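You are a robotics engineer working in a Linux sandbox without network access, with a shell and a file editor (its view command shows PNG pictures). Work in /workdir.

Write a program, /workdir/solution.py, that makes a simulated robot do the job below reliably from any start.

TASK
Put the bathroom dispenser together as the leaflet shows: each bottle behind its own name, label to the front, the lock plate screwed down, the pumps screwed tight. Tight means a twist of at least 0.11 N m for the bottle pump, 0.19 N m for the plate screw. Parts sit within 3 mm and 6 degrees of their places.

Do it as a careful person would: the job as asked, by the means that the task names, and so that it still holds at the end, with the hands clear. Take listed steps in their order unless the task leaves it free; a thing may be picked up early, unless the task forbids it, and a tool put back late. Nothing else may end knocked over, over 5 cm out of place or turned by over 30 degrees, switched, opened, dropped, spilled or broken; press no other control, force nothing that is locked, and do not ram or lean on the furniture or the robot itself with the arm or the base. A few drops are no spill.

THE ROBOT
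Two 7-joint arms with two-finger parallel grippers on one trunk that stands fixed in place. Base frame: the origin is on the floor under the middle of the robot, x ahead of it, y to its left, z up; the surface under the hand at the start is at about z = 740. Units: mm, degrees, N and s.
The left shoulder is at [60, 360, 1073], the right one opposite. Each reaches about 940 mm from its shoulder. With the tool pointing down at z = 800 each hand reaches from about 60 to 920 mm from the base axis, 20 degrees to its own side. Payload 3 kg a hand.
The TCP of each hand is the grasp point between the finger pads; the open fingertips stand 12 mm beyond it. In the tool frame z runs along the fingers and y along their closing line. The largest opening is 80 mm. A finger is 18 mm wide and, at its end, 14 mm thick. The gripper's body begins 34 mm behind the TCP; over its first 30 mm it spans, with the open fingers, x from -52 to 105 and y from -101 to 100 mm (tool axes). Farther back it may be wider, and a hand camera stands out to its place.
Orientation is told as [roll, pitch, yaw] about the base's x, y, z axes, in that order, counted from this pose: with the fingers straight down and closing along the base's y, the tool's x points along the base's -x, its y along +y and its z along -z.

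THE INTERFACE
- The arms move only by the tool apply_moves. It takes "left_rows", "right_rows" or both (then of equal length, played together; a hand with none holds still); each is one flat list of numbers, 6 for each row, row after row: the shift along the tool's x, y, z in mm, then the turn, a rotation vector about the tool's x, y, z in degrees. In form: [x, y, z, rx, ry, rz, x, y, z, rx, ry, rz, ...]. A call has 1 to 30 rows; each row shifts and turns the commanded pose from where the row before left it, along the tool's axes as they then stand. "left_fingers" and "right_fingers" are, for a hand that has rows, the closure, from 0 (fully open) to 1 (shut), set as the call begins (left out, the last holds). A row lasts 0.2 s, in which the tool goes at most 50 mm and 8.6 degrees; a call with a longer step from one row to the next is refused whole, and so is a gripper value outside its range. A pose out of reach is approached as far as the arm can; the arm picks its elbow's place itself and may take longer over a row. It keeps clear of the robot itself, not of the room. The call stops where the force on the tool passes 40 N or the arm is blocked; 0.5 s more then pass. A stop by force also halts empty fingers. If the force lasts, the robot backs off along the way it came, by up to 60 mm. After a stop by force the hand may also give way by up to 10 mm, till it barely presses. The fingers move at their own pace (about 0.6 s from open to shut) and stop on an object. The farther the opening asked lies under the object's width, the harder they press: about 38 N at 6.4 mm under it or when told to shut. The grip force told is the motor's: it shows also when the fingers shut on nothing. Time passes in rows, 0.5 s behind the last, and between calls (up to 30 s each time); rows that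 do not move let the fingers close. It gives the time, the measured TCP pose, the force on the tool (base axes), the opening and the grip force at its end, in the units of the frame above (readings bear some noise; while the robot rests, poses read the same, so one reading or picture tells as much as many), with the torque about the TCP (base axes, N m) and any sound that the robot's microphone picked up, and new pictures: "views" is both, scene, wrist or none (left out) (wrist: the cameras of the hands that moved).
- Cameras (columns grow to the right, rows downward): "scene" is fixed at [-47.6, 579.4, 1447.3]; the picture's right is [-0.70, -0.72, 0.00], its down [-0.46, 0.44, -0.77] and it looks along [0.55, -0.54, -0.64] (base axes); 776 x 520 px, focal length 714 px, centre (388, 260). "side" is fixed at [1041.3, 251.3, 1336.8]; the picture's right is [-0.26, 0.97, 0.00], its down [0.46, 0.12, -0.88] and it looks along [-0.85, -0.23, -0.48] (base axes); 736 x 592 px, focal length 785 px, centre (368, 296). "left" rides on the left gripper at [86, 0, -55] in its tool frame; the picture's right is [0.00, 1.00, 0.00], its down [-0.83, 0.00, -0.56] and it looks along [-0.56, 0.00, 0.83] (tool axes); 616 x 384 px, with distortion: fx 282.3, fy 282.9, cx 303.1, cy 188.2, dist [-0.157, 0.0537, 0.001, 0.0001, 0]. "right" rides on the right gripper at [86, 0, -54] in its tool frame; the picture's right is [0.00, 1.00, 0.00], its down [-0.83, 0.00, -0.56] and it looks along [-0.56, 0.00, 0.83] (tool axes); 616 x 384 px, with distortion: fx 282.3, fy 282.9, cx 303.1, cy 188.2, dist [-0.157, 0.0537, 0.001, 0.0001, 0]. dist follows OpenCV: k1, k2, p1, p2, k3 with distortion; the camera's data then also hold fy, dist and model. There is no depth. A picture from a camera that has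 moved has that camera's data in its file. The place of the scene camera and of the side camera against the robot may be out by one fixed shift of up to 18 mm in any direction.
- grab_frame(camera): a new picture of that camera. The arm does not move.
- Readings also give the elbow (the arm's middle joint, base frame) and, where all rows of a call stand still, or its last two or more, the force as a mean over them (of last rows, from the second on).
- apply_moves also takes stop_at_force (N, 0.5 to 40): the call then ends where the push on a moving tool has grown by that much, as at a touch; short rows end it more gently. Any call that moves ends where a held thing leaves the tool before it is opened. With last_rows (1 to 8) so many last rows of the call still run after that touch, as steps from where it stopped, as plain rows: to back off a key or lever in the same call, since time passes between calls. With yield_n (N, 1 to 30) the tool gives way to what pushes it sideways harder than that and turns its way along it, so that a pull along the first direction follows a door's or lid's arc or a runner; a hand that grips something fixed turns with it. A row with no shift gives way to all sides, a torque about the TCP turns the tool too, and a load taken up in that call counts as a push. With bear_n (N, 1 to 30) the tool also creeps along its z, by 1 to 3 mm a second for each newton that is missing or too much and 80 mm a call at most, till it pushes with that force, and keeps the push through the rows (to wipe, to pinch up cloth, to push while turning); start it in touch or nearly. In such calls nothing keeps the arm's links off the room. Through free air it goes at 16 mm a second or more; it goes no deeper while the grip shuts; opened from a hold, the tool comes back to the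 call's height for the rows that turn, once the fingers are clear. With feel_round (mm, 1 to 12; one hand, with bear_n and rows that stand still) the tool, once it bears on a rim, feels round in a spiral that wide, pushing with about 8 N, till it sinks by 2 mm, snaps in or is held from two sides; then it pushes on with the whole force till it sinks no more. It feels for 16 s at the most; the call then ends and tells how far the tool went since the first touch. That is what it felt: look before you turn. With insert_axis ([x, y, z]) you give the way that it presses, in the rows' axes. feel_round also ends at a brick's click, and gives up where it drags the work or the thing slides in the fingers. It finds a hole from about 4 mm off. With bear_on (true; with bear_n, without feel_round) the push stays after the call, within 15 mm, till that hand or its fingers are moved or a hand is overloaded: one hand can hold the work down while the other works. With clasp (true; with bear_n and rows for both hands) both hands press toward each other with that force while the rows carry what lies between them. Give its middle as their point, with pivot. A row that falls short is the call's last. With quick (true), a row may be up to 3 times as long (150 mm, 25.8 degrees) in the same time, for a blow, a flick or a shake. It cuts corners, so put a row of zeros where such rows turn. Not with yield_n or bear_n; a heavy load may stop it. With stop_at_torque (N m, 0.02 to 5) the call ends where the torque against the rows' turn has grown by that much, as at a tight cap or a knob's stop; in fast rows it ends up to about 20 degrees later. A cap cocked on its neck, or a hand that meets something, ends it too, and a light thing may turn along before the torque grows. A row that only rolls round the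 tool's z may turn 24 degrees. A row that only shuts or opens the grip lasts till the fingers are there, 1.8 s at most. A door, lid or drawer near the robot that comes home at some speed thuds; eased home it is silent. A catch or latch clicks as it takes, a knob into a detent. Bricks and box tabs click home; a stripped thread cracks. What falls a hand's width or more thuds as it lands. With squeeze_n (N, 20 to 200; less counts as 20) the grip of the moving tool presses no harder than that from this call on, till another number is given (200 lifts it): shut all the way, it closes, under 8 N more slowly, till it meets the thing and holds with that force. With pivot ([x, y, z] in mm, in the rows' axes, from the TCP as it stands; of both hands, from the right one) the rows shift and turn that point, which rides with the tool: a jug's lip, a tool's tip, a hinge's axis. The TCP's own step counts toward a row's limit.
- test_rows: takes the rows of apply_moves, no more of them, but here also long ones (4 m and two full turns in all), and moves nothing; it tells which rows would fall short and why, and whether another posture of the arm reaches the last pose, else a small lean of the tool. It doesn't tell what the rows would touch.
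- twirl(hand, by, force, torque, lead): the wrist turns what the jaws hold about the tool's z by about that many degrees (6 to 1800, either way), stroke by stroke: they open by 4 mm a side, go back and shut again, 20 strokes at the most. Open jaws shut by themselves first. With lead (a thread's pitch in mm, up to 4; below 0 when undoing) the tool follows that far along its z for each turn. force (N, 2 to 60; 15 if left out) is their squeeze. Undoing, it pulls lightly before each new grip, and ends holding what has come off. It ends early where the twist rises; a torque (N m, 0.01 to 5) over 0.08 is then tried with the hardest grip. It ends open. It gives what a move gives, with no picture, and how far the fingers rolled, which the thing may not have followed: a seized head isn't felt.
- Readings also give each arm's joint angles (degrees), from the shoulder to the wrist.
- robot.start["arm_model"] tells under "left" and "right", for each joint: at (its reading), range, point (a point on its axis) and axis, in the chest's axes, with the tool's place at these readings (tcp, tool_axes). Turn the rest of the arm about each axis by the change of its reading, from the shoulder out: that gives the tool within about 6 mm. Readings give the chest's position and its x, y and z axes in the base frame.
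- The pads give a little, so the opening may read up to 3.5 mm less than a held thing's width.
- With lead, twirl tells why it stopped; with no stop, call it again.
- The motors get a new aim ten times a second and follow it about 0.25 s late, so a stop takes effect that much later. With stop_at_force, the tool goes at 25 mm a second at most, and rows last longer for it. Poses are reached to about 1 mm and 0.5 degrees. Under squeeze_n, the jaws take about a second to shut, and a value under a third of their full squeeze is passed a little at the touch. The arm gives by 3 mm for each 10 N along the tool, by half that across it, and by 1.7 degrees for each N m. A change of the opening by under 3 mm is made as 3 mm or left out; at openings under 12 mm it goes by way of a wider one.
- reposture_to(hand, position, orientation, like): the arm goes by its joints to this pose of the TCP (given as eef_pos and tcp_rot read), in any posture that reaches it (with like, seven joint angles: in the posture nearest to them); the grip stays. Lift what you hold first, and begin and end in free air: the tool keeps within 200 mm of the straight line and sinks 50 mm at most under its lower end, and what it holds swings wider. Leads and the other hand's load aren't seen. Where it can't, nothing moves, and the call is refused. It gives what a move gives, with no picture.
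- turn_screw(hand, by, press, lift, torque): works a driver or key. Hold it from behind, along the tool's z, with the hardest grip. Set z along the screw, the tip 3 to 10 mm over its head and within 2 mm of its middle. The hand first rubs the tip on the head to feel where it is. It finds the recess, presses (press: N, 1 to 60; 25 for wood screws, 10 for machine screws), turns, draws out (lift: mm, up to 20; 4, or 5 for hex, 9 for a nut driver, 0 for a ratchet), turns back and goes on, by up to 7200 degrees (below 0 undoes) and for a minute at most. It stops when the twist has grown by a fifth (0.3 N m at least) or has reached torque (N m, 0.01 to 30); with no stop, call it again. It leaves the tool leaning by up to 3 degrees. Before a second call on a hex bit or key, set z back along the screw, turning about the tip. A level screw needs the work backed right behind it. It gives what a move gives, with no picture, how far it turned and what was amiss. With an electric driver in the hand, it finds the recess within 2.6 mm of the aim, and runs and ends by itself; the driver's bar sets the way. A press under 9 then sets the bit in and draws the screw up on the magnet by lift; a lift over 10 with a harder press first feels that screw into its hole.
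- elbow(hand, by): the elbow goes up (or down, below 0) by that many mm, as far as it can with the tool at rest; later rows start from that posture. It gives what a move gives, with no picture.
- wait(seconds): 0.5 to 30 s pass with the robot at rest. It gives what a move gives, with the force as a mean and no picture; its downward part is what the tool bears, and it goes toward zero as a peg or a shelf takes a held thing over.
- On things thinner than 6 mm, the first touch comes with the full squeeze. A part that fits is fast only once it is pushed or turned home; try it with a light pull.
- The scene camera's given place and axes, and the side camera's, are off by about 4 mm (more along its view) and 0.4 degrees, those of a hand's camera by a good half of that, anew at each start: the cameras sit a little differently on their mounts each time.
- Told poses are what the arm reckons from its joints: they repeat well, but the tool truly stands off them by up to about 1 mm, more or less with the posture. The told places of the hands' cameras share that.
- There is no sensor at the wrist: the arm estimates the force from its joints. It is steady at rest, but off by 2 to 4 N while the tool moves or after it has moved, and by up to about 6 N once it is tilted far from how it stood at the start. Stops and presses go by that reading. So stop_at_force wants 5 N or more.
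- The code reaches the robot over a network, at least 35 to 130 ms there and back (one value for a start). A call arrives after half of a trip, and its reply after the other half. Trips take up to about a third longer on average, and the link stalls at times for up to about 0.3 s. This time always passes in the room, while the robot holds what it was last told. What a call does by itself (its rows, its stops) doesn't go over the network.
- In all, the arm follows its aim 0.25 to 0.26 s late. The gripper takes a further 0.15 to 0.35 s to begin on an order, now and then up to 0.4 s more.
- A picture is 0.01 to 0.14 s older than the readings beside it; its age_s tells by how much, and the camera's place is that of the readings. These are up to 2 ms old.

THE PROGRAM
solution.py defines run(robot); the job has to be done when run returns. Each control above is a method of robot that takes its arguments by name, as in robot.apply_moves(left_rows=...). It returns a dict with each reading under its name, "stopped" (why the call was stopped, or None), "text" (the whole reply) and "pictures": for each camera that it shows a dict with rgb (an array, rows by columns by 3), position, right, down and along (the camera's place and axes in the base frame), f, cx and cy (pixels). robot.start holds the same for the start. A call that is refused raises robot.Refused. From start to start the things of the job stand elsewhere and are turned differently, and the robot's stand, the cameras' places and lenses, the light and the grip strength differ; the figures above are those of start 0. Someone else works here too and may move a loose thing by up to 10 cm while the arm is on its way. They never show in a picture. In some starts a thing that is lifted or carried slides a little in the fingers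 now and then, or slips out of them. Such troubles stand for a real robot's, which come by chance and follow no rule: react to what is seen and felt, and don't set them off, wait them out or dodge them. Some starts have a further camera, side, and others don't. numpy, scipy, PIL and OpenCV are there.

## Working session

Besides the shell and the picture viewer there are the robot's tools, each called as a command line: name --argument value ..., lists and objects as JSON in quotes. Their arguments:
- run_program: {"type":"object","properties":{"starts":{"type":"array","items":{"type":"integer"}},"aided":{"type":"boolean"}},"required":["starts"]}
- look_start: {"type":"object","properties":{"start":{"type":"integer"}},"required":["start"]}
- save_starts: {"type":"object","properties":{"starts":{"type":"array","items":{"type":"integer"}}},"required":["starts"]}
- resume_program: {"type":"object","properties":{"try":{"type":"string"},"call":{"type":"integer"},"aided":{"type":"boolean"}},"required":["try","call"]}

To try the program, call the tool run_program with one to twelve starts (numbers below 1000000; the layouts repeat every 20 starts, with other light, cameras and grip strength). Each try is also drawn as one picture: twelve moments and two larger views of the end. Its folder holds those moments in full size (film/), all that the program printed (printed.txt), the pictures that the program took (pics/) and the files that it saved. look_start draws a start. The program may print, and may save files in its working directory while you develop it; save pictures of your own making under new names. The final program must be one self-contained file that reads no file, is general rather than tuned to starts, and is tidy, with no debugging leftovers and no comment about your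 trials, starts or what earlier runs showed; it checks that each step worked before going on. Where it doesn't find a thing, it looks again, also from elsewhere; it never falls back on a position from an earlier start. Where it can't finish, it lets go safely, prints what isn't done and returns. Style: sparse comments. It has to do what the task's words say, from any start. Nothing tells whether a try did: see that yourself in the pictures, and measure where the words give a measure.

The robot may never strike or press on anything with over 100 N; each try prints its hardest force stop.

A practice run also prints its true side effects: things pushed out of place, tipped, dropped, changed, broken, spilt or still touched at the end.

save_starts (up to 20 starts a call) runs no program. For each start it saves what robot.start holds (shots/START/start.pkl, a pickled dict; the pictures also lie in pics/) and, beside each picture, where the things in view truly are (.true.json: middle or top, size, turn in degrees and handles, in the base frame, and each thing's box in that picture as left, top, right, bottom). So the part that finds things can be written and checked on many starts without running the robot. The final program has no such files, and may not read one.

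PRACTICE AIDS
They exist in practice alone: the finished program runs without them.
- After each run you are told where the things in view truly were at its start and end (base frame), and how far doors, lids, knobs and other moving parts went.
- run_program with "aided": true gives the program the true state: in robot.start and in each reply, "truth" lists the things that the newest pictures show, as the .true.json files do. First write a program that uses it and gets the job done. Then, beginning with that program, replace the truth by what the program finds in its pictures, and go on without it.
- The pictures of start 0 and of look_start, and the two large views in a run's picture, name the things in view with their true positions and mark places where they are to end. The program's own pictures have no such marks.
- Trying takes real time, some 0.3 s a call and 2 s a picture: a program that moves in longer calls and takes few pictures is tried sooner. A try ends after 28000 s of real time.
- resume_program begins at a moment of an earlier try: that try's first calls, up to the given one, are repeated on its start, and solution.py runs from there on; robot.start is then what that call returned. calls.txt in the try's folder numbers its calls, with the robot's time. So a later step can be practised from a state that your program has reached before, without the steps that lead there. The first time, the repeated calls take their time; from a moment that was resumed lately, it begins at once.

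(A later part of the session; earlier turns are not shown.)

```bash
cd /workdir; sed -n 1,531p dev/src/e_hands.py | cut -c1-200 | head -c 29500
```

```text
# ---------------------------------------------------------------- hands in the scene

PARKED, APART = 540.0, 270.0
ACROSS = PARKED - APART
SHUT = 0.8


@lru_cache(None)
def leaning(lean, half):
    return spin(Y * (90 + lean)) @ spin(Z * half)


class Scene:
    """The things on the board, as last seen."""

    def __init__(self):
        self.floor = TABLE_HEIGHT + BOARD_THICKNESS
        self.board = Thing(BOARD, upright((470, 0, self.floor)), "board", False)
        self.things = []
        self.fixtures = self.add(FIXTURES, "stands", self.board)
        self.leaflet = self.add(LEAFLET, "leaflet", self.board)

    def add(self, model, name, carrier=None):
        self.things.append(Thing(model, upright((0, 0, 0)), name, False, carrier))
        return self.things[-1]

    def resting(self, *but):
        return [thing for thing in self.things if thing.found and not thing.held and thing not in but]

    @property
    def ceiling(self):
        tops = [thing.corners[:, 2].max() for thing in self.resting(self.leaflet)]
        return max([self.floor + POCKET_FLOOR + BOTTLE_HEIGHT, *tops]) + 22

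    def on_board(self, points, margin=0.0):
        return np.all(np.abs(carry(inverse(self.board.pose), points)[:, :2]) < BOARD_HALF + margin, axis=1)

    def over_ground(self, points):
        """How far the lowest point is above the board, or above the table beside it."""
        return (points[:, 2] - self.floor + BOARD_THICKNESS * ~self.on_board(points, 8)).min()

    def obstacles(self, *but):
        return Obstacles(self.resting(*but))

    def way_down(self, model, tool, obstacles):
        """The least gap round a hand on its way down to a pose."""
        gap = Obstacles.FAR * (self.over_ground(carry(tool, model.corners)) > 0)
        for height in (4, 15, 35, 70):
            if gap > 2:
                gap = min(gap, obstacles.clearance(model, drawn(tool, height)))
        return gap

    def across(self, thing, side):
        """The grasps at one station of a fallen thing."""
        roll = thing.roll
        if thing.model in BOTTLES.values():
            roll -= wrap(roll, 90)
        rolled = spin(Z * roll)
        for lean, half in itertools.product(side.leans, (0, 180)):
            R = rolled @ leaning(lean, half)
            p = Z * side.station - R[:, 2] * side.back
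            p += thing.R[2] * max(0, 0.6 - self.over_ground(carry(compose(thing.pose, (p, R)), FINGER_ENDS)))
            yield Grasp((p, R), side.opening, side.width, abs(lean) / 40, True)

    def grasps(self, thing):
        if thing.tipped:
            return [grasp for side in thing.model.sides for grasp in self.across(thing, side)]
        return thing.model.grasps

    def snatches(self, thing):
        """Grasps that start beside or askew of a hemmed-in thing, which the fingers then drag into line."""
        obstacles, cloud, grasps = self.obstacles(thing), carry(thing.pose, thing.model.cloud), []
        aside, ends = unit(np.cross(Z, thing.R[:, 2])), thing.model.corners[:, 2]
        for station, skew, offset in itertools.product(np.arange(ends.min(), ends.max() + 2, 6), range(-40, 41, 10), range(-30, 31, 10)):
            pivot, ghosts = thing.at(0, 0, station), []
            for share in (0.5, 1):
                S = spin(Z * skew * share)
                ghosts.append(Thing(thing.model, (pivot + share * offset * aside + S @ (thing.p - pivot), S @ thing.R)))
            if all(obstacles.clearance(thing.model, raised(ghost.pose, 5)) > 0 for ghost in ghosts) or not (skew or offset):
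                for grasp in self.across(ghosts[1], Side(station, 0, 0, (0, 20, -20, 40, -40), 4)):
                    tool = compose(ghosts[1].pose, grasp.pose)
                    local = carry(inverse(tool), cloud)
                    opening = 10 * int(np.abs(local[np.abs(local[:, 0]) < 14, 1]).max(initial=0) / 5 + 2)
                    cost = grasp.cost + abs(skew) / 40 + abs(offset) / 40 + (station > ends.max() - 20) + (station < ends.min() + 5)
                    if opening <= 80:
                        grasps.append(grasp._replace(opening=opening, cost=cost, start=compose(inverse(thing.pose), tool)))
        return grasps

    def centred(self, thing, grasp, obstacles):
        """A snatch, begun a little to one side where the hand has more room."""
        (p, R), model, itself = grip_on(thing, grasp), gripper(grasp.opening), Obstacles([thing])
        nudges = sorted(itertools.product((-4, -2, 0, 2, 4), repeat=3), key=norm)
        tool = max(((p + (x, y, 0), spin(Z * 1.2 * yaw) @ R) for x, y, yaw in nudges),
                   key=lambda tool: min(10, self.way_down(model, tool, obstacles), 3 * itself.clearance(model, tool)))
        return grasp._replace(start=compose(inverse(thing.pose), tool))

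    def refit(self, thing, views, reaches=NEAR):
        """Fits a thing in the ways that it can have moved where it is, with no more play than it needs."""
        if thing.model is SCREW and not thing.carrier:
            return fit_area(thing, views, self.resting(thing))
        tries, frame = [(thing.pose, FLAT if thing.fallen else thing.model.standing)], LEVEL
        if thing.held:
            plays = thing.model.in_hand if views[0].lens is thing.carrier.lens else [IN_OTHER_HAND]
            tries = [(thing.pose, play) for play in plays] + [(raised(thing.pose, -slide), plays[-1]) for slide in (6, 12)]
            frame = thing.carrier.pose[1] @ spin(Y * heading(thing.local[1][::-2, 2]))
        best = -np.inf, None
        for start, play in tries:
            if best[0] < SURE_MATCH:
                thing.pose = start
                match = fit(thing, views, self.resting(), play, frame, reaches)
                best = (match, thing.pose) if match > best[0] + 0.1 else best
        thing.pose = best[1]
        for thing.pose in thing.doubles if 0.35 < best[0] < 0.92 else ():
            match = fit(thing, views, self.resting(), FLAT, LEVEL, reaches)
            best = (match, thing.pose) if match > best[0] + 0.06 else best
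        thing.match, thing.pose = best
        return thing.match

    def shows(self, thing, views):
        """Whether the views show a thing about where it should be. If so, its pose is refined."""
        if thing.held and not thing.model.in_hand:
            return True
        before = thing.pose
        near = self.refit(thing, views), thing.pose
        if thing.match < SURE_MATCH:
            thing.pose = before
            if self.refit(thing, views, WIDE) < near[0] + 0.1 * (near[0] > GOOD_MATCH):
                thing.match, thing.pose = near
        if thing.match <= GOOD_MATCH:
            thing.pose = before
        return thing.match > GOOD_MATCH


class Obstacles:
    FAR = 30.0

    def __init__(self, things):
        self.cloud = np.vstack([np.zeros((0, 3))] + [carry(thing.pose, thing.model.cloud) for thing in things])

    def distance(self, point):
        return np.linalg.norm(self.cloud - point, axis=1).min(initial=np.inf)

    def clearance(self, model, pose):
        """The gap round a model at a pose."""
        local, gap = carry(inverse(pose), self.cloud), self.FAR
        local = local[np.all((local > model.corners.min(0) - gap) & (local < model.corners.max(0) + gap), axis=1)]
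        for solid in model.solids:
            near = np.all((local > solid.corners.min(0) - gap) & (local < solid.corners.max(0) + gap), axis=1)
            gap = solid.distance(local[near]).min(initial=gap)
            if gap < 0:
                break
        return gap


def grip_on(thing, grasp):
    """The tool's pose as the fingers begin to shut."""
    return compose(thing.pose, grasp.start or grasp.pose)


class Hand(Arm):
    """An arm with its camera and its load, which keeps clear of the scene."""

    def __init__(self, link, name, scene):
        super().__init__(link, name)
        self.scene, self.other = scene, None
        self.lens = Lens(link.now["pictures"][name], self.pose)
        self.load, self.grasp, self.misses = None, None, []

    @property
    def body(self):
        return Thing(gripper(round(self.width)), self.pose)

    def parts(self, tool):
        """The hand and its load with the tool at a pose."""
        load = [Thing(self.load.model, compose(tool, self.load.local))] if self.load else []
        return [Thing(gripper(round(self.width)), tool), *load]

    def height(self, tool):
        """How far hand and load are above the board."""
        return min(part.corners[:, 2].min() for part in self.parts(tool)) - self.scene.floor

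    def above(self, pose, extra=0.0):
        """The pose, raised till hand and load are over everything on the board."""
        return raised(pose, max(0, self.scene.ceiling + extra - self.scene.floor - self.height(pose)))

    def from_other(self, pose):
        """How far the wrist is from the other arm's shoulder."""
        return norm((backed(pose, WRIST_BACK)[0] - self.other.shoulder)[:2])

    def leeway(self, goals):
        """The least room, up to what is enough, that the joints and the other arm leave on the way through these poses."""
        way = self.way(goals, 40, 20)
        return min(6, self.room(way).min(), min(map(self.from_other, way)) / 5 - 50)

    def reach(self, pose, opening=None):
        """Up, across and down to a pose. The hand turns where the arm has room for it, and rises near the leaflet."""
        if -self.side * pose[0][1] > ACROSS:
            self.other.park(pose[0][1])
        leaflet, start, goal = Obstacles([self.scene.leaflet] * self.scene.leaflet.found), self.above(self.aim), self.above(pose)
        bend = max([], [(start[0], goal[1])], [(goal[0], start[1])], key=lambda bend: self.leeway([start, *bend, goal]))
        for extra in range(0, 161, 20):
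            goals = [self.above(end, extra) for end in (start, *bend, goal)]
            parts = [part for tool in self.way(goals, 40, 20) for part in self.parts(tool)]
            if all(part.corners[:, 2].min() > self.scene.ceiling - 8 and leaflet.clearance(part.model, part.pose) > 8
                   for part in parts):
                break
        goals = goals[norm(goals[0][0] - self.aim[0]) < 2:] + [pose] * (norm(goals[-1][0] - pose[0]) > 0.1)
        if opening is not None and abs(opening - self.width) > 3:
            self.go(*goals[:1])
            self.go(*goals[1:] or goals, opening=opening)
        else:
            self.go(*goals)
        self.feel_load()

    def is_clear(self, start, goal, obstacles):
        """Whether hand and load pass from one pose to the other with room to spare."""
        way = self.way([start, goal], 20, 12)[::-1]
        if not all(self.height(tool) > 10 and self.from_other(tool) > 235
                   and all(obstacles.clearance(part.model, part.pose) > 11 for part in self.parts(tool)) for tool in way):
            return False
        _, room, knuckles = self.postures(way)
        return room.min() > 3 and min(map(obstacles.distance, knuckles)) > WRIST_RADIUS

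    def low_ways(self, pose):
        """Ways to a pose that begin low down and rise on the way; first those from which the load would fall least."""
        scene, ends = self.scene, (self.aim, pose)
        heights, top = [self.height(end) for end in ends], scene.ceiling - scene.floor
        corners = np.vstack([ring(pose[0], radius, 12) for radius in (70, 120, 180)])
        corners = [self.aim[0], pose[0], *corners[scene.on_board(corners, -50)]]
        ways = []
        for low, corner, turned in itertools.product((14, 30, 48, 66, 95, 125), corners, (0, 1)):
            for high in {max(top, heights[1]), max(low, heights[1], top * (heights[1] > 100))}:
                stops = (self.aim[0], 0, max(low, heights[0])), (corner, turned, low), (corner, 1, high), (pose[0], 1, high)
                way = [(at_height(p, ends[end][0][2] + level - heights[end]), ends[end][1]) for p, end, level in stops]
                levels = [heights[0], *(level for _, _, level in stops), heights[1]]
                lengths = [norm(b[0] - a[0]) for a, b in itertools.pairwise([self.aim, *way, pose])]
                ways.append((np.convolve(levels, (1, 1), "valid") @ lengths + 60 * sum(lengths), way))
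        return [way for _, way in sorted(ways, key=lambda entry: entry[0])]

    def bring(self, pose):
        """Like `reach`, but round things rather than over them."""
        if -self.side * pose[0][1] > ACROSS:
            self.other.park(pose[0][1])
        obstacles, known = self.scene.obstacles(), {}

        def clear(start, goal):
            key = np.round(np.vstack([*start, *goal]), 2).tobytes()
            if key not in known:
                known[key] = self.is_clear(start, goal, obstacles)
            return known[key]

        for way in self.low_ways(pose):
            if clear(way[0], way[0]) and all(clear(*leg) for leg in itertools.pairwise(way)):
                log("  low way", *[g[0] for g in way], len(known))
                self.go(*way, pose, step=22.0)
                return self.feel_load()
        self.reach(pose)

    def parking(self, y=0.0):
        """A pose that leaves room for the other hand, where it is and at this y. A load stays over the board."""
        if not self.load:
            out = max(ACROSS, self.side * y, self.side * self.other.aim[0][1]) + APART
            return vec(400, self.side * out, 1090), pointing(0)
        spot = np.maximum(self.scene.board.at(-30, self.side * 250, 0), (420, -np.inf, 0))
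        turns = [spin(Z * yaw) @ self.aim[1] for yaw in sorted(range(-180, 180, 30), key=abs)]
        poses = [self.above((spot, R)) for R in turns if self.side * R[1, 2] < 0.2]
        return poses[np.argmax(self.room(poses) > 8)]

    def park(self, y=0.0):
        pose = self.parking(y)
        if norm(pose[0] - self.aim[0]) > 15:
            self.reach(pose, None if self.load else 80)

    def ease(self, poses, grasps, obstacles):
        """What it costs to come down to each pose, open for its grasp; infinite where that can't be done."""
        costs, fair = np.full(len(poses), np.inf), {}
        for i, ((p, R), grasp) in enumerate(zip(poses, grasps)):
            across, wrist = -self.side * p[1], p - WRIST_BACK * R[:, 2]
            from_own = min(norm((point - self.shoulder)[:2]) for point in (p, wrist))
            missed = sum(norm(p - miss[0]) < 20 and norm(R - miss[1]) < 0.6 for miss in self.misses)
            if (across < ACROSS + 110 * (not self.other.load) and self.from_other((p, R)) > 235
                    and from_own > 265 and R[2, 2] < 0.3 and R[2, 0] > -0.9 and missed < 2):
                gap = self.scene.way_down(gripper(grasp.opening), (p, R), obstacles)
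                if gap > 2:
                    fair[i] = (ramp(across, 0, ACROSS) + 1.5 * (across > ACROSS) + 3 * ramp(-from_own, -310, -265)
                               + 4 * ramp(-gap, -10, -2) + 2 * missed)
        if fair:
            ends, top = [poses[i] for i in fair], self.scene.ceiling + 110
            _, rooms, knuckles = self.postures(ends + [(at_height(p, max(p[2] + 30, top)), R) for p, R in ends])
            for i, room, knuckle in zip(fair, rooms.reshape(2, -1).min(0), knuckles):
                gap = obstacles.distance(knuckle) - WRIST_RADIUS
                if room > 3 and gap > 0:
                    costs[i] = fair[i] + 1.5 * ramp(-room, -18, -3) + 4 * ramp(-gap, -25, 0)
        return costs

    # looking

    def in_the_way(self, tool):
        moving = {self.other.body: self.other.pose}
        if self.other.load:
            moving[self.other.load] = self.other.load.pose
        if self.load:
            moving[self.load] = compose(tool, self.load.local)
        return moving

    def view(self):
        self.play([STILL], views="wrist")
        return View(self.link.now["pictures"][self.name], self.lens, self.pose, self.width, self.in_the_way(self.pose))

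    def view_from(self, pose):
        """A view from a pose, or from as near to it as the arm reaches."""
        inward = unit(at_height(self.shoulder, pose[0][2]) - pose[0])
        poses = [(pose[0] + inward * distance, pose[1]) for distance in range(0, 241, 20)]
        self.reach(poses[np.argmax(self.room(poses) > 8)])
        return self.view()

    def viewpoint(self, at, distance, yaw, pitch=0.0, aside=0.0):
        R = pointing(yaw, pitch)
        ray = R @ spin(Y * -25) @ spin(X * aside) @ Z
        p = at - ray * distance - R @ self.lens.mount[0]
        return p + ray * (self.above((p, R))[0][2] - p[2]) / ray[2], R

    def look_at(self, points, subject=None, unlike=(), facing=None, distances=(200, 290), pitches=(0, 18, -14)):
        """A view of the points, from the nearest place that shows most of them from a new side."""
        centre, others = points.mean(0), self.scene.resting()
        leans = [(0, 0), (0, 30), (0, -30)] if self.load else [(pitch, 0) for pitch in pitches]
        poses = [self.viewpoint(centre, distance, yaw, *lean)
                 for distance in distances for yaw in range(0, 360, 30) for lean in leans]
        leaflet = Obstacles([self.scene.leaflet] * self.scene.leaflet.found)
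        here, wrist = self.aim[0], self.read("joint angles")[6]
        options = []
        for pose, room in zip(poses, self.room(poses)):
            if room > 8 and self.side * pose[0][1] > -ACROSS and norm((pose[0] - self.other.aim[0])[:2]) > 240:
                sight = Sight(self.lens, pose, self.width, self.in_the_way(pose))
                side = unit(sight.eye[0] - centre)
                cost = norm(pose[0] - here) / 3000 + abs(self.wrist_angle(*pose) - wrist) / 2000
                cost += norm(sight.eye[0] - centre) / 1000 + ramp(-room, -28, -8) / 4
                cost += max([ramp(side @ unit(view.eye[0] - centre), 0.7, 1) / 2 for view in unlike], default=0)
                behind = points + (points - sight.eye[0]) * (points[:, 2:] - self.scene.floor) / (sight.eye[0] - points)[:, 2:]
                cost += 0.3 * np.mean(~self.scene.on_board(behind))
                cost += 0 if facing is None else ramp(-side @ facing, -0.55, -0.2)
                options.append((cost, sight))
        best, chosen = np.inf, None
        for cost, sight in sorted(options, key=lambda option: option[0]):
            if cost < best and all(leaflet.clearance(part.model, part.pose) > 20 for part in self.parts(sight.hand.pose)):
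                cost += 1 - sight.sees(points, others, subject).mean()
                if cost < best:
                    best, chosen = cost, sight.hand.pose
        if chosen is None:
            raise Trouble(f"the {self.name} hand can't look there")
        self.reach(chosen)
        return self.view()

    def check(self, thing, view=None):
        """Refines a thing's pose from where the hand is. A doubt that another look has cleared is not raised twice."""
        view, (p, R), match = view or self.view(), thing.pose, thing.match
        in_view = view.sees(thing.marks, self.scene.resting(), thing).mean() > 0.3
        if in_view and not self.scene.shows(thing, [view]):
            if thing.doubted is None or norm(thing.doubted - thing.local[0]) > 3:
                thing.doubted = thing.local[0]
                thing.phantoms += [thing.middle] * (thing.carrier is None)
                raise Trouble(f"the {thing.name} is not where it was")
        if not thing.held and thing.match < min(SURE_MATCH, match - 0.2) and norm(thing.p - p) < 5:
            thing.match, thing.pose = match, (p, R)
        if R[:, 2] @ thing.R[:, 2] < 0:
            raise Trouble(f"the {thing.name} lies the other way round")

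    # handling

    @property
    def load_slid(self):
        return abs(self.width - self.grasp.width) > 3 or self.width < SHUT

    def feel_load(self):
        if self.load and self.load_slid:
            raise Trouble(f"the {self.load.name} slipped in the fingers")

    def span(self, local):
        """How wide the load is between the pads, at this pose in the tool's frame."""
        x, y, z = carry(local, self.load.model.cloud).T
        between = y[(np.abs(x) < 9.5) & (z > -8) & (z < FINGERTIP)]
        return np.ptp(between) if len(between) else 0.0

    def find_load(self):
        """Finds the load again where it has slid in the fingers. If they now hold another part of it, the grasp is rough."""
        thing, views, slid = self.load, [self.view()], self.load_slid
        if not slid and self.scene.shows(thing, views):
            return
        (p, R), down, step = thing.local, self.pose[1].T @ -Z, min(6, np.ptp(thing.model.corners[:, 2]) / 8)
        slides = [n * step for n in range(-1, 11) if abs(self.span((p + n * step * down, R)) - self.width - 1) < 4]
        likeliest = np.median(slides) if slid and slides else 0
        best = GOOD_MATCH, (p + likeliest * down, R)
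        for x, slide, tilt in itertools.product((0, -1, 1), slides[:5] or [0], (0, -8, 8, -16, 16, -26, 26)):
            thing.local = spin(Y * tilt) @ (p + slide * down) + step * x * X, spin(Y * tilt) @ R
            match = fit(thing, views, self.scene.resting(), SLID, self.pose[1])
            match -= 0.03 * norm([x, (slide - likeliest) / step, tilt / 10])
            best = (match, thing.local) if match > best[0] else best
        thing.local, thing.doubted = best[1], None
        rough = self.grasp.rough or slid and thing.model is not DRIVER
        self.grasp = self.grasp._replace(pose=inverse(thing.local), width=self.width, rough=rough)

    def is_caught(self):
        """Whether a light pull shows that the load hangs in a thread."""
        thing, start = self.load, self.aim
        if (thing.model not in (SCREW, PUMP) or thing.p[2] < self.scene.floor + POST_HEIGHT
                or self.scene.obstacles().clearance(thing.model, thing.pose) > 5):
            return False
        self.play([STILL] * 3)
        before = self.read("wrist_force")[2]
        self.play(self.rows([raised(start, 6)], 3.0) + [STILL] * 3)
        caught = self.read("wrist_force")[2] < min(before, 2) - 5
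        if caught:
            self.play(self.rows([start], 3.0))
        return caught

    def unthread(self):
        """Turns the load back till it is free. Returns whether it is."""
        for _ in range(4):
            if not self.is_caught():
                return True
            p, R = self.load.pose
            self.play(self.rows([self.holding_at((p, spin(Z * 35) @ R))], 10.0))
        return False

    def retreat(self):
        """Leaves whatever it was at, into free air, in the usual posture."""
        self.play([STILL] * 3)
        if self.load and (self.grip(0) < SHUT or not self.unthread()):
            self.load.found = False
            self.leave(None)
        if not self.load:
            self.grip(min(80, self.width + 18))
            meeting = self.other.load and norm(self.other.pose[0] - self.pose[0]) < 220
            self.play(self.rows([backed(self.aim, 100 if meeting else 20)], 8.0))
        self.play(self.rows([self.above(self.aim, 30)], 15.0))
        with suppress(Trouble):
            if self.strained and not self.load:
                self.strained = False
                self.unwind(*self.parking())
            elif abs(self.read("joint angles")[2] - self.seed(*self.aim)[2]) > 60:
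                self.unwind(*self.above(self.aim, 100))
        if not self.load:
            self.grip(80)

    def close_on(self, thing, grasp):
        off = self.pose[1].T @ (grip_on(thing, grasp)[0] - self.pose[0])
        width = self.grip(0, thing.model.squeeze)
        if not (3 < width < grasp.opening - 5 if grasp.start else grasp.width - 4.5 < width < grasp.width + 2):
            self.grip(grasp.opening)
            thing.found = thing.held or thing.model is not SCREW
            raise Trouble(f"the {thing.name} was not gripped well")
        p, R = inverse(grasp.pose)
        thing.carrier, thing.local = self, (p + off * (1, 0, 1), R)
        self.load, self.grasp = thing, grasp._replace(width=width)

    def pick(self, thing, grasp):
        def over():
            return drawn(grip_on(thing, grasp), drop)

        drop = thing.corners[:, 2].max() + 24 - grip_on(thing, grasp)[0][2]
        self.misses.append(grip_on(thing, grasp))
        self.reach(self.above(over()), grasp.opening)
        self.check(thing)
        self.go(over())
        self.check(thing)
        self.settle(over())
        if self.sink(grip_on(thing, grasp)) and self.pose[0][2] > grip_on(thing, grasp)[0][2] + 1.5:
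            raise Trouble(f"the fingers met something on their way to the {thing.name}")
        self.close_on(thing, grasp)
        self.misses.pop()
        if not self.unthread():
            raise Trouble(f"the {thing.name} hangs in its thread")
        self.shift(Z * 14, step=7.0)
        self.feel_load()

    def holding_at(self, pose):
        """The tool's pose that puts the load at this pose."""
        return compose(pose, inverse(self.load.local))

    def easiest(self, seats):
        """The seat that the load is most easily put on."""
        poses = [raised(self.holding_at(seat.pose), 4 * self.grasp.rough) for seat in seats]
        costs = self.ease(poses, [self.grasp] * len(poses), self.scene.obstacles())
        if not np.isfinite(costs.min()):
            raise Trouble(f"the {self.name} hand can't put the {self.load.name} in its place")
        return seats[np.argmin(costs + [norm(rotvec_of(R.T @ self.aim[1])) / 1000 for _, R in poses])]

    def hover(self, seat, height):
        """Brings the load over a seat, looking at the load and at what it is to go on."""
        self.other.park()
        self.bring(raised(self.holding_at(seat.pose), height + 10))
        for _ in range(2):
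            view = self.view()
            self.check(self.load, view)
            if seat.carrier in self.scene.things and not self.scene.shows(seat.carrier, [view]):
                self.check(seat.carrier.carrier or seat.carrier, view)
            self.settle(raised(self.holding_at(seat.pose), height), self.load.local[0])

    def lower(self, pose, force=8.0):
        """Lowers the load till it rests. Returns how far it stays above the pose."""
        tool = self.holding_at(pose)
        if self.aim[0][2] < tool[0][2] + 16 or not self.sink(raised(tool, 4), force):
            self.sink(raised(tool, -9), force, 1.5)
        self.feel_load()
        return self.load.p[2] - pose[0][2]

    def lower_in(self, pose, slack=2.0, depth=5.0):
        """Lowers the load into its place, feeling round for the opening where it stands on a rim."""
        gap, before = self.lower(pose), np.inf
        while slack < gap < before - 2:
            self.play([STILL] * 2, bear_n=6, feel_round=4, insert_axis=(self.aim[1].T @ -Z).tolist())
            before, gap = gap, self.lower((at_height(self.load.p, pose[0][2]), self.load.R))
        if not -depth < gap <= slack:
            raise Trouble(f"the {self.load.name} does not come to rest in its place")

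    def leave(self, onto):
        self.load.pass_to(onto)
        self.load = None

    def withdraw(self, opening):
        self.grip(opening)
        self.go(backed(self.aim, 20), step=8.0)
        self.go(self.above(self.aim))

    def put_in(self, seat, height, slack=2.0):
        self.hover(seat, height)
        self.lower_in(seat.pose, slack)
        self.leave(seat.carrier)
        self.withdraw(self.grasp.opening)
```

```bash
cd /workdir; cat dev/src/f_finder.py; cat dev/src/dbg.py
```

```text
# ---------------------------------------------------------------- finding things

class Finder:
    """Knows the parts of the job, and finds them with the hands' cameras."""

    def __init__(self, link):
        self.scene = scene = Scene()
        self.hands = self.right, self.left = Hand(link, "right", scene), Hand(link, "left", scene)
        self.left.other, self.right.other = self.right, self.left
        self.board = scene.board
        self.holder, self.plate = scene.add(HOLDER, "holder"), scene.add(PLATE, "lock plate")
        self.driver = scene.add(DRIVER, "screwdriver")
        self.bottles = [scene.add(model, f"{name} bottle") for name, model in BOTTLES.items()]
        self.screws = [scene.add(SCREW, "screw") for _ in POSTS]
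        self.pumps = [scene.add(PUMP, "pump") for _ in POCKETS]
        self.pocket, self.labelled = {}, set()

    def survey(self):
        for hand in self.hands:
            hand.park()
        overviews = self.find_board()
        self.place_leaflet(overviews)
        for hand, zones in ((self.right, [(-220, self.pumps)]),
                            (self.left, [(230, self.bottles), (70, [self.driver, *self.screws])])):
            overviews += self.calibrate(hand)
            self.place_leaflet(overviews)
            views = []
            for y, things in zones:
                centre = self.board.at(0, y, 0)
                views += self.scan(hand, centre)
                for thing in things:
                    thing.pose = upright(centre)
                    self.spot(thing, views, centre, (160, 190))
            for bottle in self.bottles:
                if bottle.found and not bottle.lies and self.scene.refit(bottle, views) > GOOD_MATCH:
                    self.judge_label(bottle, views)
        self.read_tags()

    def overview(self, hand, at):
        hand.other.park()
        return hand.view_from(hand.viewpoint(at, 470, 0, 22))

    def find_board(self):
        for hand, y in ((self.right, -80), (self.left, 120), (self.right, -250), (self.left, -40)):
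            centre = vec(480, y, self.scene.floor)
            views = [self.overview(hand, centre)]
            if self.spot(self.board, views, centre, (220, 260)):
                self.scene.fixtures.found = True
                if all(self.spot(thing, views, self.board.p, (150, 340)) for thing in (self.holder, self.plate)):
                    return views
        raise Trouble("the board with the holder and the plate was not found")

    def place_leaflet(self, views):
        """It stands behind the board, more or less to one side."""
        leaflet, stance = self.scene.leaflet, Stance(self.board.R, 0, (0,))
        _, leaflet.pose = search(LEAFLET, [stance], views, self.board.p, (0, 120), self.scene.resting(leaflet))[0][0]
        leaflet.found = True

    def calibrate(self, hand):
        """Corrects the camera's mount from views of the plate from opposite sides, and returns them."""
        for _ in range(3):
            views = [self.overview(hand, self.plate.p)]
            if self.scene.refit(self.plate, views) < GOOD_MATCH / 2:
                self.spot(self.plate, views, self.board.p, (150, 340))
            views += [hand.view_from(hand.viewpoint(self.plate.at(20, 0, 10), 240, yaw)) for yaw in (0, -170 * hand.side)]
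            height = self.plate.p[2]
            if fit(self.plate, views, self.scene.resting(), FLAT + vec(0, 0, 5, 0, 0, 0), LEVEL,
                   (8, 6, 4, 3, 2, 2, 2), hand.lens) > GOOD_MATCH:
                rise = (self.plate.p[2] - height) * (1 if hand is self.right else 0.5)
                self.plate.pose = at_height(self.plate.p, height), self.plate.R
                self.scene.floor += rise
                for thing in (self.board, *self.scene.things):
                    if not thing.carrier:
                        thing.pose = thing.p + Z * rise, thing.R
                for thing in (self.board, self.holder):
                    self.scene.refit(thing, views)
                return views
            hand.lens.error = np.zeros(6)
        raise Trouble(f"the {hand.name} camera did not show the plate clearly")

    def read_tags(self):
        """Gives each bottle the pocket whose name tag has its colour."""
        tags = {y: carry(self.holder.pose, NAME_TAG + (-0.5, y, 0)) for y in POCKETS}
        hand = self.looker(self.holder.p)
        views = [hand.look_at(np.vstack(list(tags.values())), self.holder, facing=-self.holder.R[:, 0])]
        share = {(bottle, y): share_of(bottle.model.solids[0].colour, tags[y], views).mean()
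                 for bottle in self.bottles for y in POCKETS}
        order = max(itertools.permutations(POCKETS), key=lambda ys: sum(share[pair] for pair in zip(self.bottles, ys)))
        self.pocket = dict(zip(self.bottles, order))

    def looker(self, point):
        """The hand that is to look at a point. The other one makes room."""
        def effort(hand):
            busy = hand.load and hand.side * (point - self.board.p)[1] < 170
            return norm(point - hand.shoulder) + 350 * bool(busy) + 0.2 * norm(point - hand.aim[0])

        hand = min(self.hands, key=effort)
        hand.other.park()
        return hand

    def scan(self, hand, centre):
        area = centre + lattice(np.linspace(-120, 120, 5), np.linspace(-100, 100, 5), 15)
        views = []
        for _ in range(3):
            views.append(hand.look_at(area, unlike=views, distances=(280, 330)))
        return views

    def seats(self, thing):
        """The places made for a thing."""
        if thing in self.pumps:
            seats = [self.board.seat(*at, STAND_HEIGHT + PUMP_STANDING) for at in STANDS]
            return seats + [bottle.seat(0, 0, BOTTLE_HEIGHT + PUMP_LOOSE) for bottle in self.bottles
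                            if bottle.carrier is self.holder]
        if thing in self.screws:
            seats = [self.board.seat(*at, BLOCK_HEIGHT + SCREW_HEAD) for at in SCREW_HOLES]
            return seats + [self.plate.seat(0, y, PLATE_THICKNESS + SCREW_LOOSE) for y in POSTS if self.plate.carrier is self.holder]
        if thing in self.bottles:
            return [self.holder.seat(0, y, POCKET_FLOOR) for y in POCKETS]
        return [self.holder.seat(0, 0, POST_HEIGHT)] if thing is self.plate else []

    def is_free(self, place, thing):
        """Whether no other thing of this kind is at the place."""
        return not any(other.model is thing.model and norm(other.p - place.p) < 9 for other in self.scene.resting(thing))

    def can_rest(self, thing, others):
        """Whether a loose thing's pose is borne by something, and not inside anything."""
        above = self.scene.over_ground(thing.corners)
        borne = above < 5 or Obstacles(others).clearance(thing.model, thing.pose) < 5
        return borne and above > -14 and not any(other.contains(thing.marks, 3) for other in others)

    def spot(self, thing, views, centre, half=(220, 140), tumbled=False):
        """Searches the views for a thing: in its seats, on the board, perhaps askew. Returns whether it shows."""
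        best = GOOD_MATCH, thing.carrier, thing.local
        thing.found = False
        self.labelled.discard(thing)
        others = [other for other in self.scene.resting() if not other.rides_on(thing)]
        look = partial(search, thing.model, views=views, centre=at_height(centre, self.scene.floor), half=half, others=others)

        def guesses():
            seats = [seat for seat in self.seats(thing) if np.all(np.abs(seat.p - centre)[:2] < half)]
            yield [(seat.carrier, seat.pose) for seat in seats if self.is_free(seat, thing)], False
            if thing in self.screws and self.plate.carrier is self.holder:
                tilt, height, _ = SCREW.stances[1]
                places = carry(self.plate.pose, lattice((-13, 0, 13), np.linspace(-128, 128, 17), PLATE_THICKNESS + height))
                yield [(None, (place - tilt @ SCREW.middle * (1, 1, 0), tilt)) for place in places], False
            for rank in zip(*look(thing.model.stances)):
                yield [(None, pose) for _, pose in rank], False
            if tumbled and thing.model not in (HOLDER, SCREW):
                ranked = sorted(itertools.chain(*look(thing.model.tumbles, fineness=30)), key=lambda entry: -entry[0])
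                yield [(None, pose) for _, pose in ranked[:24]], True

        for poses, askew in guesses():
            for thing.carrier, pose in poses:
                thing.pose = pose
                if askew:
                    match = fit(thing, views, others, ASKEW, reaches=WIDE) - 0.1
                else:
                    match = self.scene.refit(thing, views)
                match -= 0.2 * thing.suspect
                if match > best[0] and self.is_free(thing, thing) and (
                        norm(thing.p - pose[0]) < 12 if thing.carrier else self.can_rest(thing, others)):
                    best = match, thing.carrier, thing.local
            if best[0] > SURE_MATCH:
                break
        thing.match, thing.carrier, thing.local = best
        thing.found = thing.match > GOOD_MATCH
        return thing.found

    def confirm(self, thing):
        """Looks at a thing where it should be. Returns whether it is there."""
        hand, views = self.looker(thing.p), []
        for _ in range(2):
            views.append(hand.look_at(thing.marks, thing, views))
            if self.scene.shows(thing, views[-1:]) and thing.match > GOOD_MATCH + 0.2 * thing.suspect:
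                return True
        return False

    def find(self, thing):
        if not (thing.held or thing.found and self.confirm(thing) or self.look_for(thing)):
            thing.found = False
            raise Trouble(f"the {thing.name} was not found")
        if thing in self.pumps and thing.fallen and not thing.held:
            self.read_nozzle(thing)

    def look_for(self, thing):
        thing.found = False
        zones = sorted((self.board.at(0, y, 0) for y in (-220, 0, 220)), key=lambda zone: norm(zone - thing.p))
        return any(self.spot(thing, self.scan(self.looker(centre), centre), centre, tumbled=True) and self.confirm(thing)
                   for centre in [at_height(thing.middle, self.scene.floor), *zones])

    def read_nozzle(self, pump):
        """Finds where a pump's nozzle points. Returns how far that is turned from where it was thought to."""
        hand, views, before = self.looker(pump.p), [], pump.R
        for pitches in [(0, -14)] * 3 if pump.fallen else [(12, 5)] * 2:
            views.append(hand.look_at(ring(pump.at(0, 0, 25), 28), pump, views, distances=(180,), pitches=pitches))
        if not self.scene.shows(pump, views):
            raise Trouble("the pump is not where it was")
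        nozzles = [Thing(NOZZLE, (pump.p, pump.R @ spin(Z * turn))) for turn in range(0, 360, 4)]
        nozzles = [nozzle for nozzle in nozzles if self.scene.over_ground(nozzle.corners) > -2] or nozzles[:1]
        for nozzle in nozzles:
            fit(nozzle, views, self.scene.resting(pump) * pump.fallen, vec(0, 0, 0, 0, 0, 2), pump.R, (2, 2))
        pump.pose = max(nozzles, key=lambda nozzle: nozzle.match).pose
        return heading(before.T @ pump.R[:, 0])

    def faces(self, bottle, views):
        """For each side of a bottle that the views show, how much print it bears."""
        found = {}
        for yaw, view in itertools.product(SIDES, views):
            pose = compose(bottle.pose, upright((0, 0, 0), yaw))
            points = carry(pose, LABEL)
            few = points[::4, ::4].reshape(-1, 3)
            facing = unit(few.mean(0) - view.eye[0]) @ pose[1][:, 0]
            if facing > 0.3 and view.sees(few, self.scene.resting(), bottle).mean() > 0.9:
                found[yaw] = max(found.get(yaw, 0), lettering(view, points))
        return found

    def judge_label(self, bottle, views):
        """Turns a bottle's frame so that the label is on its -x side, if the views tell. Returns the unseen sides."""
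        faces = self.faces(bottle, views)
        unseen = [yaw for yaw in SIDES if yaw not in faces]
        printed = max(faces.values(), default=0) > PRINTED
        if printed or len(unseen) <= 1:
            yaw = max(faces, key=faces.get) if printed or not unseen else unseen[0]
            bottle.pose = compose(bottle.pose, upright((0, 0, 0), yaw))
            self.labelled.add(bottle)
        return unseen

    def look_at_side(self, bottle, yaw):
        pose = compose(bottle.pose, upright((0, 0, 0), yaw))
        points = carry(pose, LABEL[::6, ::6].reshape(-1, 3))
        return self.looker(bottle.p).look_at(points, bottle, facing=-pose[1][:, 0])

    def read_label(self, bottle):
        views, unseen = [], SIDES
        for yaw in sorted(SIDES, key=lambda yaw: abs(wrap(bottle.yaw + yaw - 180))):
            if bottle not in self.labelled and yaw in unseen:
                views.append(self.look_at_side(bottle, yaw))
                unseen = self.judge_label(bottle, views)
        if bottle not in self.labelled:
            bottle.pose = compose(bottle.pose, upright((0, 0, 0), unseen[0]))
            self.labelled.add(bottle)


import pickle, builtins, time as _time, os, traceback
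np.set_printoptions(suppress=True, precision=1, linewidth=220)
_print = builtins.print
DBG = dict(link=None, truth={}, n=0, job=None, quiet=0)
def log(*a):
    with open("log.txt", "a") as f: _print("%4.0f" % DBG["t"] if "t" in DBG else "", *a, file=f)
def print(*a):
    log("PRINT", *a); _print(*a)
_call = Link.call
def _logged(self, control, **a):
    DBG["link"] = self; DBG["calls"] = DBG.get("calls", 0) + 1
    r = _call(self, control, **a); DBG["t"] = r["time"]
    for l in r["text"].split("\n"):
        if l and not l.startswith(("time", "left_", "right_", "chest", "left joints", "right joints", "stops so far")) and "picture" not in l: log("   >>", l[:130])
    if r.get("pictures") and r.get("truth"): DBG["truth"] = r["truth"]
    return r
Link.call = _logged
TNAME = {"board": "board", "holder": "holder", "lock plate": "lock plate", "screwdriver": "driver", "screw": "plate screw", "pump": "pump"}
def vs_truth(t):
    key = TNAME.get(t.name, t.name.split()[0])
    c = t.middle if t.name != "board" else t.p
    T = [q for q in DBG["truth"] if key in q["name"]]
    if not T: return ""
    q = min(T, key=lambda q: norm(vec(*q["centre"]) - c)); e = c - q["centre"]
    if t.name == "board": e[2] = 0
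    return "| err %5.1f %5.1f %5.1f tyaw %d tilt %d" % (*e, wrap(q["yaw"] + 90), q["tilt"])
def tilt_of(t): return np.degrees(np.arccos(np.clip(t.R[2, 2], -1, 1)))
_fit = fit
def fit(thing, views, *a, **k):
    p0, R0 = thing.pose
    m = _fit(thing, views, *a, **k)
    key = (id(thing), getattr(views[0], "n", 0)); prev = DBG.get("lastfit", (None, 0)); DBG["lastfit"] = key, max(m, prev[1]) if prev[0] == key else m
    if not thing.name or prev[0] == key and m <= prev[1] + 0.01: return m
    log("  fit %-10s m%.2f v%s" % (thing.name[:10], m, ",".join(str(getattr(v, "n", "?")) for v in views)), thing.p, "yaw %.1f tilt %.1f" % (heading(thing.R[:, 2]) if thing.lies else thing.yaw, tilt_of(thing)), "d", thing.p - p0, "%.1f" % norm(rotvec_of(thing.R @ R0.T)), "HELD" if thing.held else "", vs_truth(thing))
    with open("fits.pkl", "ab") as f: pickle.dump(dict(views=[v.n for v in views], name=thing.name, before=(p0, R0), after=thing.pose, match=m, held=thing.carrier.name if thing.held else None, error=views[0].lens.error, t=DBG.get("t"),
        others=[(o.name, o.pose) for o in DBG["job"].scene.resting(thing)], truth=DBG["truth"]), f)
    return m
_fit_area = fit_area
def fit_area(thing, views, others):
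    p0, R0 = thing.pose; m = _fit_area(thing, views, others)
    if m > 0.3 or thing.found: log("  area %-10s m%.2f v%s" % (thing.name[:10], m, ",".join(str(v.n) for v in views)), thing.p, "yaw %.0f tilt %.0f" % (heading(thing.R[:, 2]), tilt_of(thing)), vs_truth(thing))
    with open("fits.pkl", "ab") as f: pickle.dump(dict(views=[v.n for v in views], name=thing.name, before=(p0, R0), after=thing.pose, match=m, held=None, error=views[0].lens.error, t=DBG.get("t"),
        others=[(o.name, o.pose) for o in others], truth=DBG["truth"]), f)
    return m
_view = Hand.view
def _v(self):
    v = _view(self); DBG["n"] += 1; v.n = DBG["n"]; pic = dict(self.link.now["pictures"][self.name])
    cv2.imwrite("v%03d.png" % v.n, pic.pop("rgb")[:, :, ::-1])
    pickle.dump(dict(pic=pic, arm=self.name, tool=self.pose, width=self.width, mount=self.lens.mount, wood=self.lens.wood, error=self.lens.error, truth=self.link.now.get("truth"), other=(self.other.pose, self.other.width),
        loads=[(h.load.name, h.load.pose) for h in (self, self.other) if h.load]), open("v%03d.pkl" % v.n, "wb"))
    log(" view", v.n, self.name, self.pose[0], self.read("tcp_rot"), "q", np.round(self.read("joint angles")).astype(int), "elb", np.round(self.read("elbow")).astype(int))
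    return v
Hand.view = _v
def st(arm, tag=""):
    log(tag, arm.name[0], arm.pose[0], arm.read("tcp_rot"), "F", arm.read("wrist_force"), "Tz", arm.read("torque")[2], "w", arm.width)
def traced(cls, *names, state=False):
    for name in names:
        def wrap_(f, name=name):
            def g(self, *a, **k):
                if not state: log("#", name, *[getattr(x, "name", "") for x in a], "call", DBG.get("calls"))
                r = f(self, *a, **k)
                if state: st(self, "  %s -> %s" % (name, np.round(r, 1) if isinstance(r, float) else r))
                return r
            return g
        if hasattr(cls, name): setattr(cls, name, wrap_(getattr(cls, name)))
_init = Finder.__init__
def _i(self, link):
    DBG["job"] = self; _init(self, link)
Finder.__init__ = _i
_faces = Finder.faces
def _f(self, b, views):
    r = _faces(self, b, views); log("  faces", b.name, "yaw %.0f" % b.yaw, {k: round(v, 2) for k, v in r.items()}, vs_truth(b)); return r
Finder.faces = _f
traced(Finder, "survey", "calibrate", "find", "spot", "read_label", "read_tags")
traced(Hand, "pick", "hover", "withdraw", "find_load")
traced(Hand, "close_on", "lower", "is_caught", state=True)
traced(Arm, "sink", "settle", state=True)
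traced(Mover, "hand_over", "set_down", "fetch", "shift", "drag", "shed", "stand_up", "put_aside")
traced(Job, "seat_bottle", "lay_plate", "take_plate", "take_driver", "return_driver", "start_screw", "run_down", "tighten_screw", "set_pump", "tighten_pump")
def describe(thing, g):
    p, R = grip_on(thing, g); s = "yaw %.0f" % swing_twist(R)[1]
    if g.rough: s += " z%.0f lean%.0f open%.0f" % (g.pose[0][2], np.degrees(np.arcsin(-g.pose[1][2, 2])), g.opening)
    if g.start: s += " skew%.0f off%.0f" % (norm(rotvec_of(g.start[1] @ g.pose[1].T)), norm(g.start[0] - g.pose[0]))
    return s
_plan = Mover.plan
def _p(self, thing, *a, **k):
    t0 = _time.process_time(); r = _plan(self, thing, *a, **k)
    if len(a) > 1 or k: return r
    log("  plan", thing.name, r and ("%.2f" % r.cost, r.hand.name, describe(thing, r.grasp)), "%.1fs" % (_time.process_time() - t0)); return r
Mover.plan = _p

import io, base64
def _shared():
    d = {k: v for k, v in globals().items() if isinstance(v, (type, Model)) and getattr(v, "__module__", None) == Job.__module__ or isinstance(v, Model)}
    d.update({"B" + k: v for k, v in BOTTLES.items()}); return d
def checkpoint(job, name):
    log("=====", name, "call", DBG.get("calls"))
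    ids = {id(v): k for k, v in _shared().items()}; link = job.left.link; ids[id(link.robot)] = "robot"; ids[id(link.now)] = "now"
    class P(pickle.Pickler):
        def persistent_id(self, o): return ids.get(id(o))
    with open("state%03d.pkl" % DBG.get("calls", 0), "wb") as f: P(f).dump((job, DBG["n"], DBG.get("calls", 0)))
def restore(robot, blob):
    d = dict(_shared(), robot=robot, now=robot.start)
    class U(pickle.Unpickler):
        def persistent_load(self, k): return d[k]
    job, DBG["n"], DBG["calls"] = U(io.BytesIO(base64.b64decode(blob))).load(); DBG["job"] = job
    for t in job.scene.things: t.__dict__.setdefault("phantoms", [])
    for h in job.hands: h.__dict__.setdefault("misses", []); h.__dict__.setdefault("strained", False)
    job.__dict__.setdefault("proud", {s: 0 for s in job.__dict__.get("snug", ())}); job.__dict__.setdefault("redone", Counter())
    if job.driver_home: job.driver_home.model = DRIVER
    return job
STATE = None
def make_job(robot):
    return restore(robot, STATE) if STATE else Job(Link(robot))

# fault injection: DROPS = [(name, nth pick, travel mm)]
DROPS = []
_picks = Counter()
_close_on = Hand.close_on
def _co(self, thing, grasp):
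    _close_on(self, thing, grasp)
    kind = thing.name.split()[-1]; _picks[kind] += 1
    DBG["drop" + self.name] = next((d for k, n, d in DROPS if k == kind and n == _picks[kind]), None)
Hand.close_on = _co
_play = Arm.play
def _pl(self, rows, opening=None, **options):
    left = DBG.get("drop" + self.name)
    if left is None or not self.load or options: return _play(self, rows, opening, **options)
    run = np.cumsum([norm(r[:3]) for r in rows])
    if run[-1] < left:
        DBG["drop" + self.name] = left - run[-1]; return _play(self, rows, opening, **options)
    k = int(np.searchsorted(run, left)); DBG["drop" + self.name] = None
    if k > 1: _play(self, rows[:k - 1], opening)
    log("INJECT drop", self.load.name, self.load.middle)
    _play(self, (rows[max(k - 1, 0):] + [STILL] * 4)[:4], min(80, self.width + 14))
    _play(self, [STILL] * 4); _play(self, [STILL], 0); self.aim, self.aim_known = self.pose, False
    return "the held thing left the tool (injected)"
Arm.play = _pl
```

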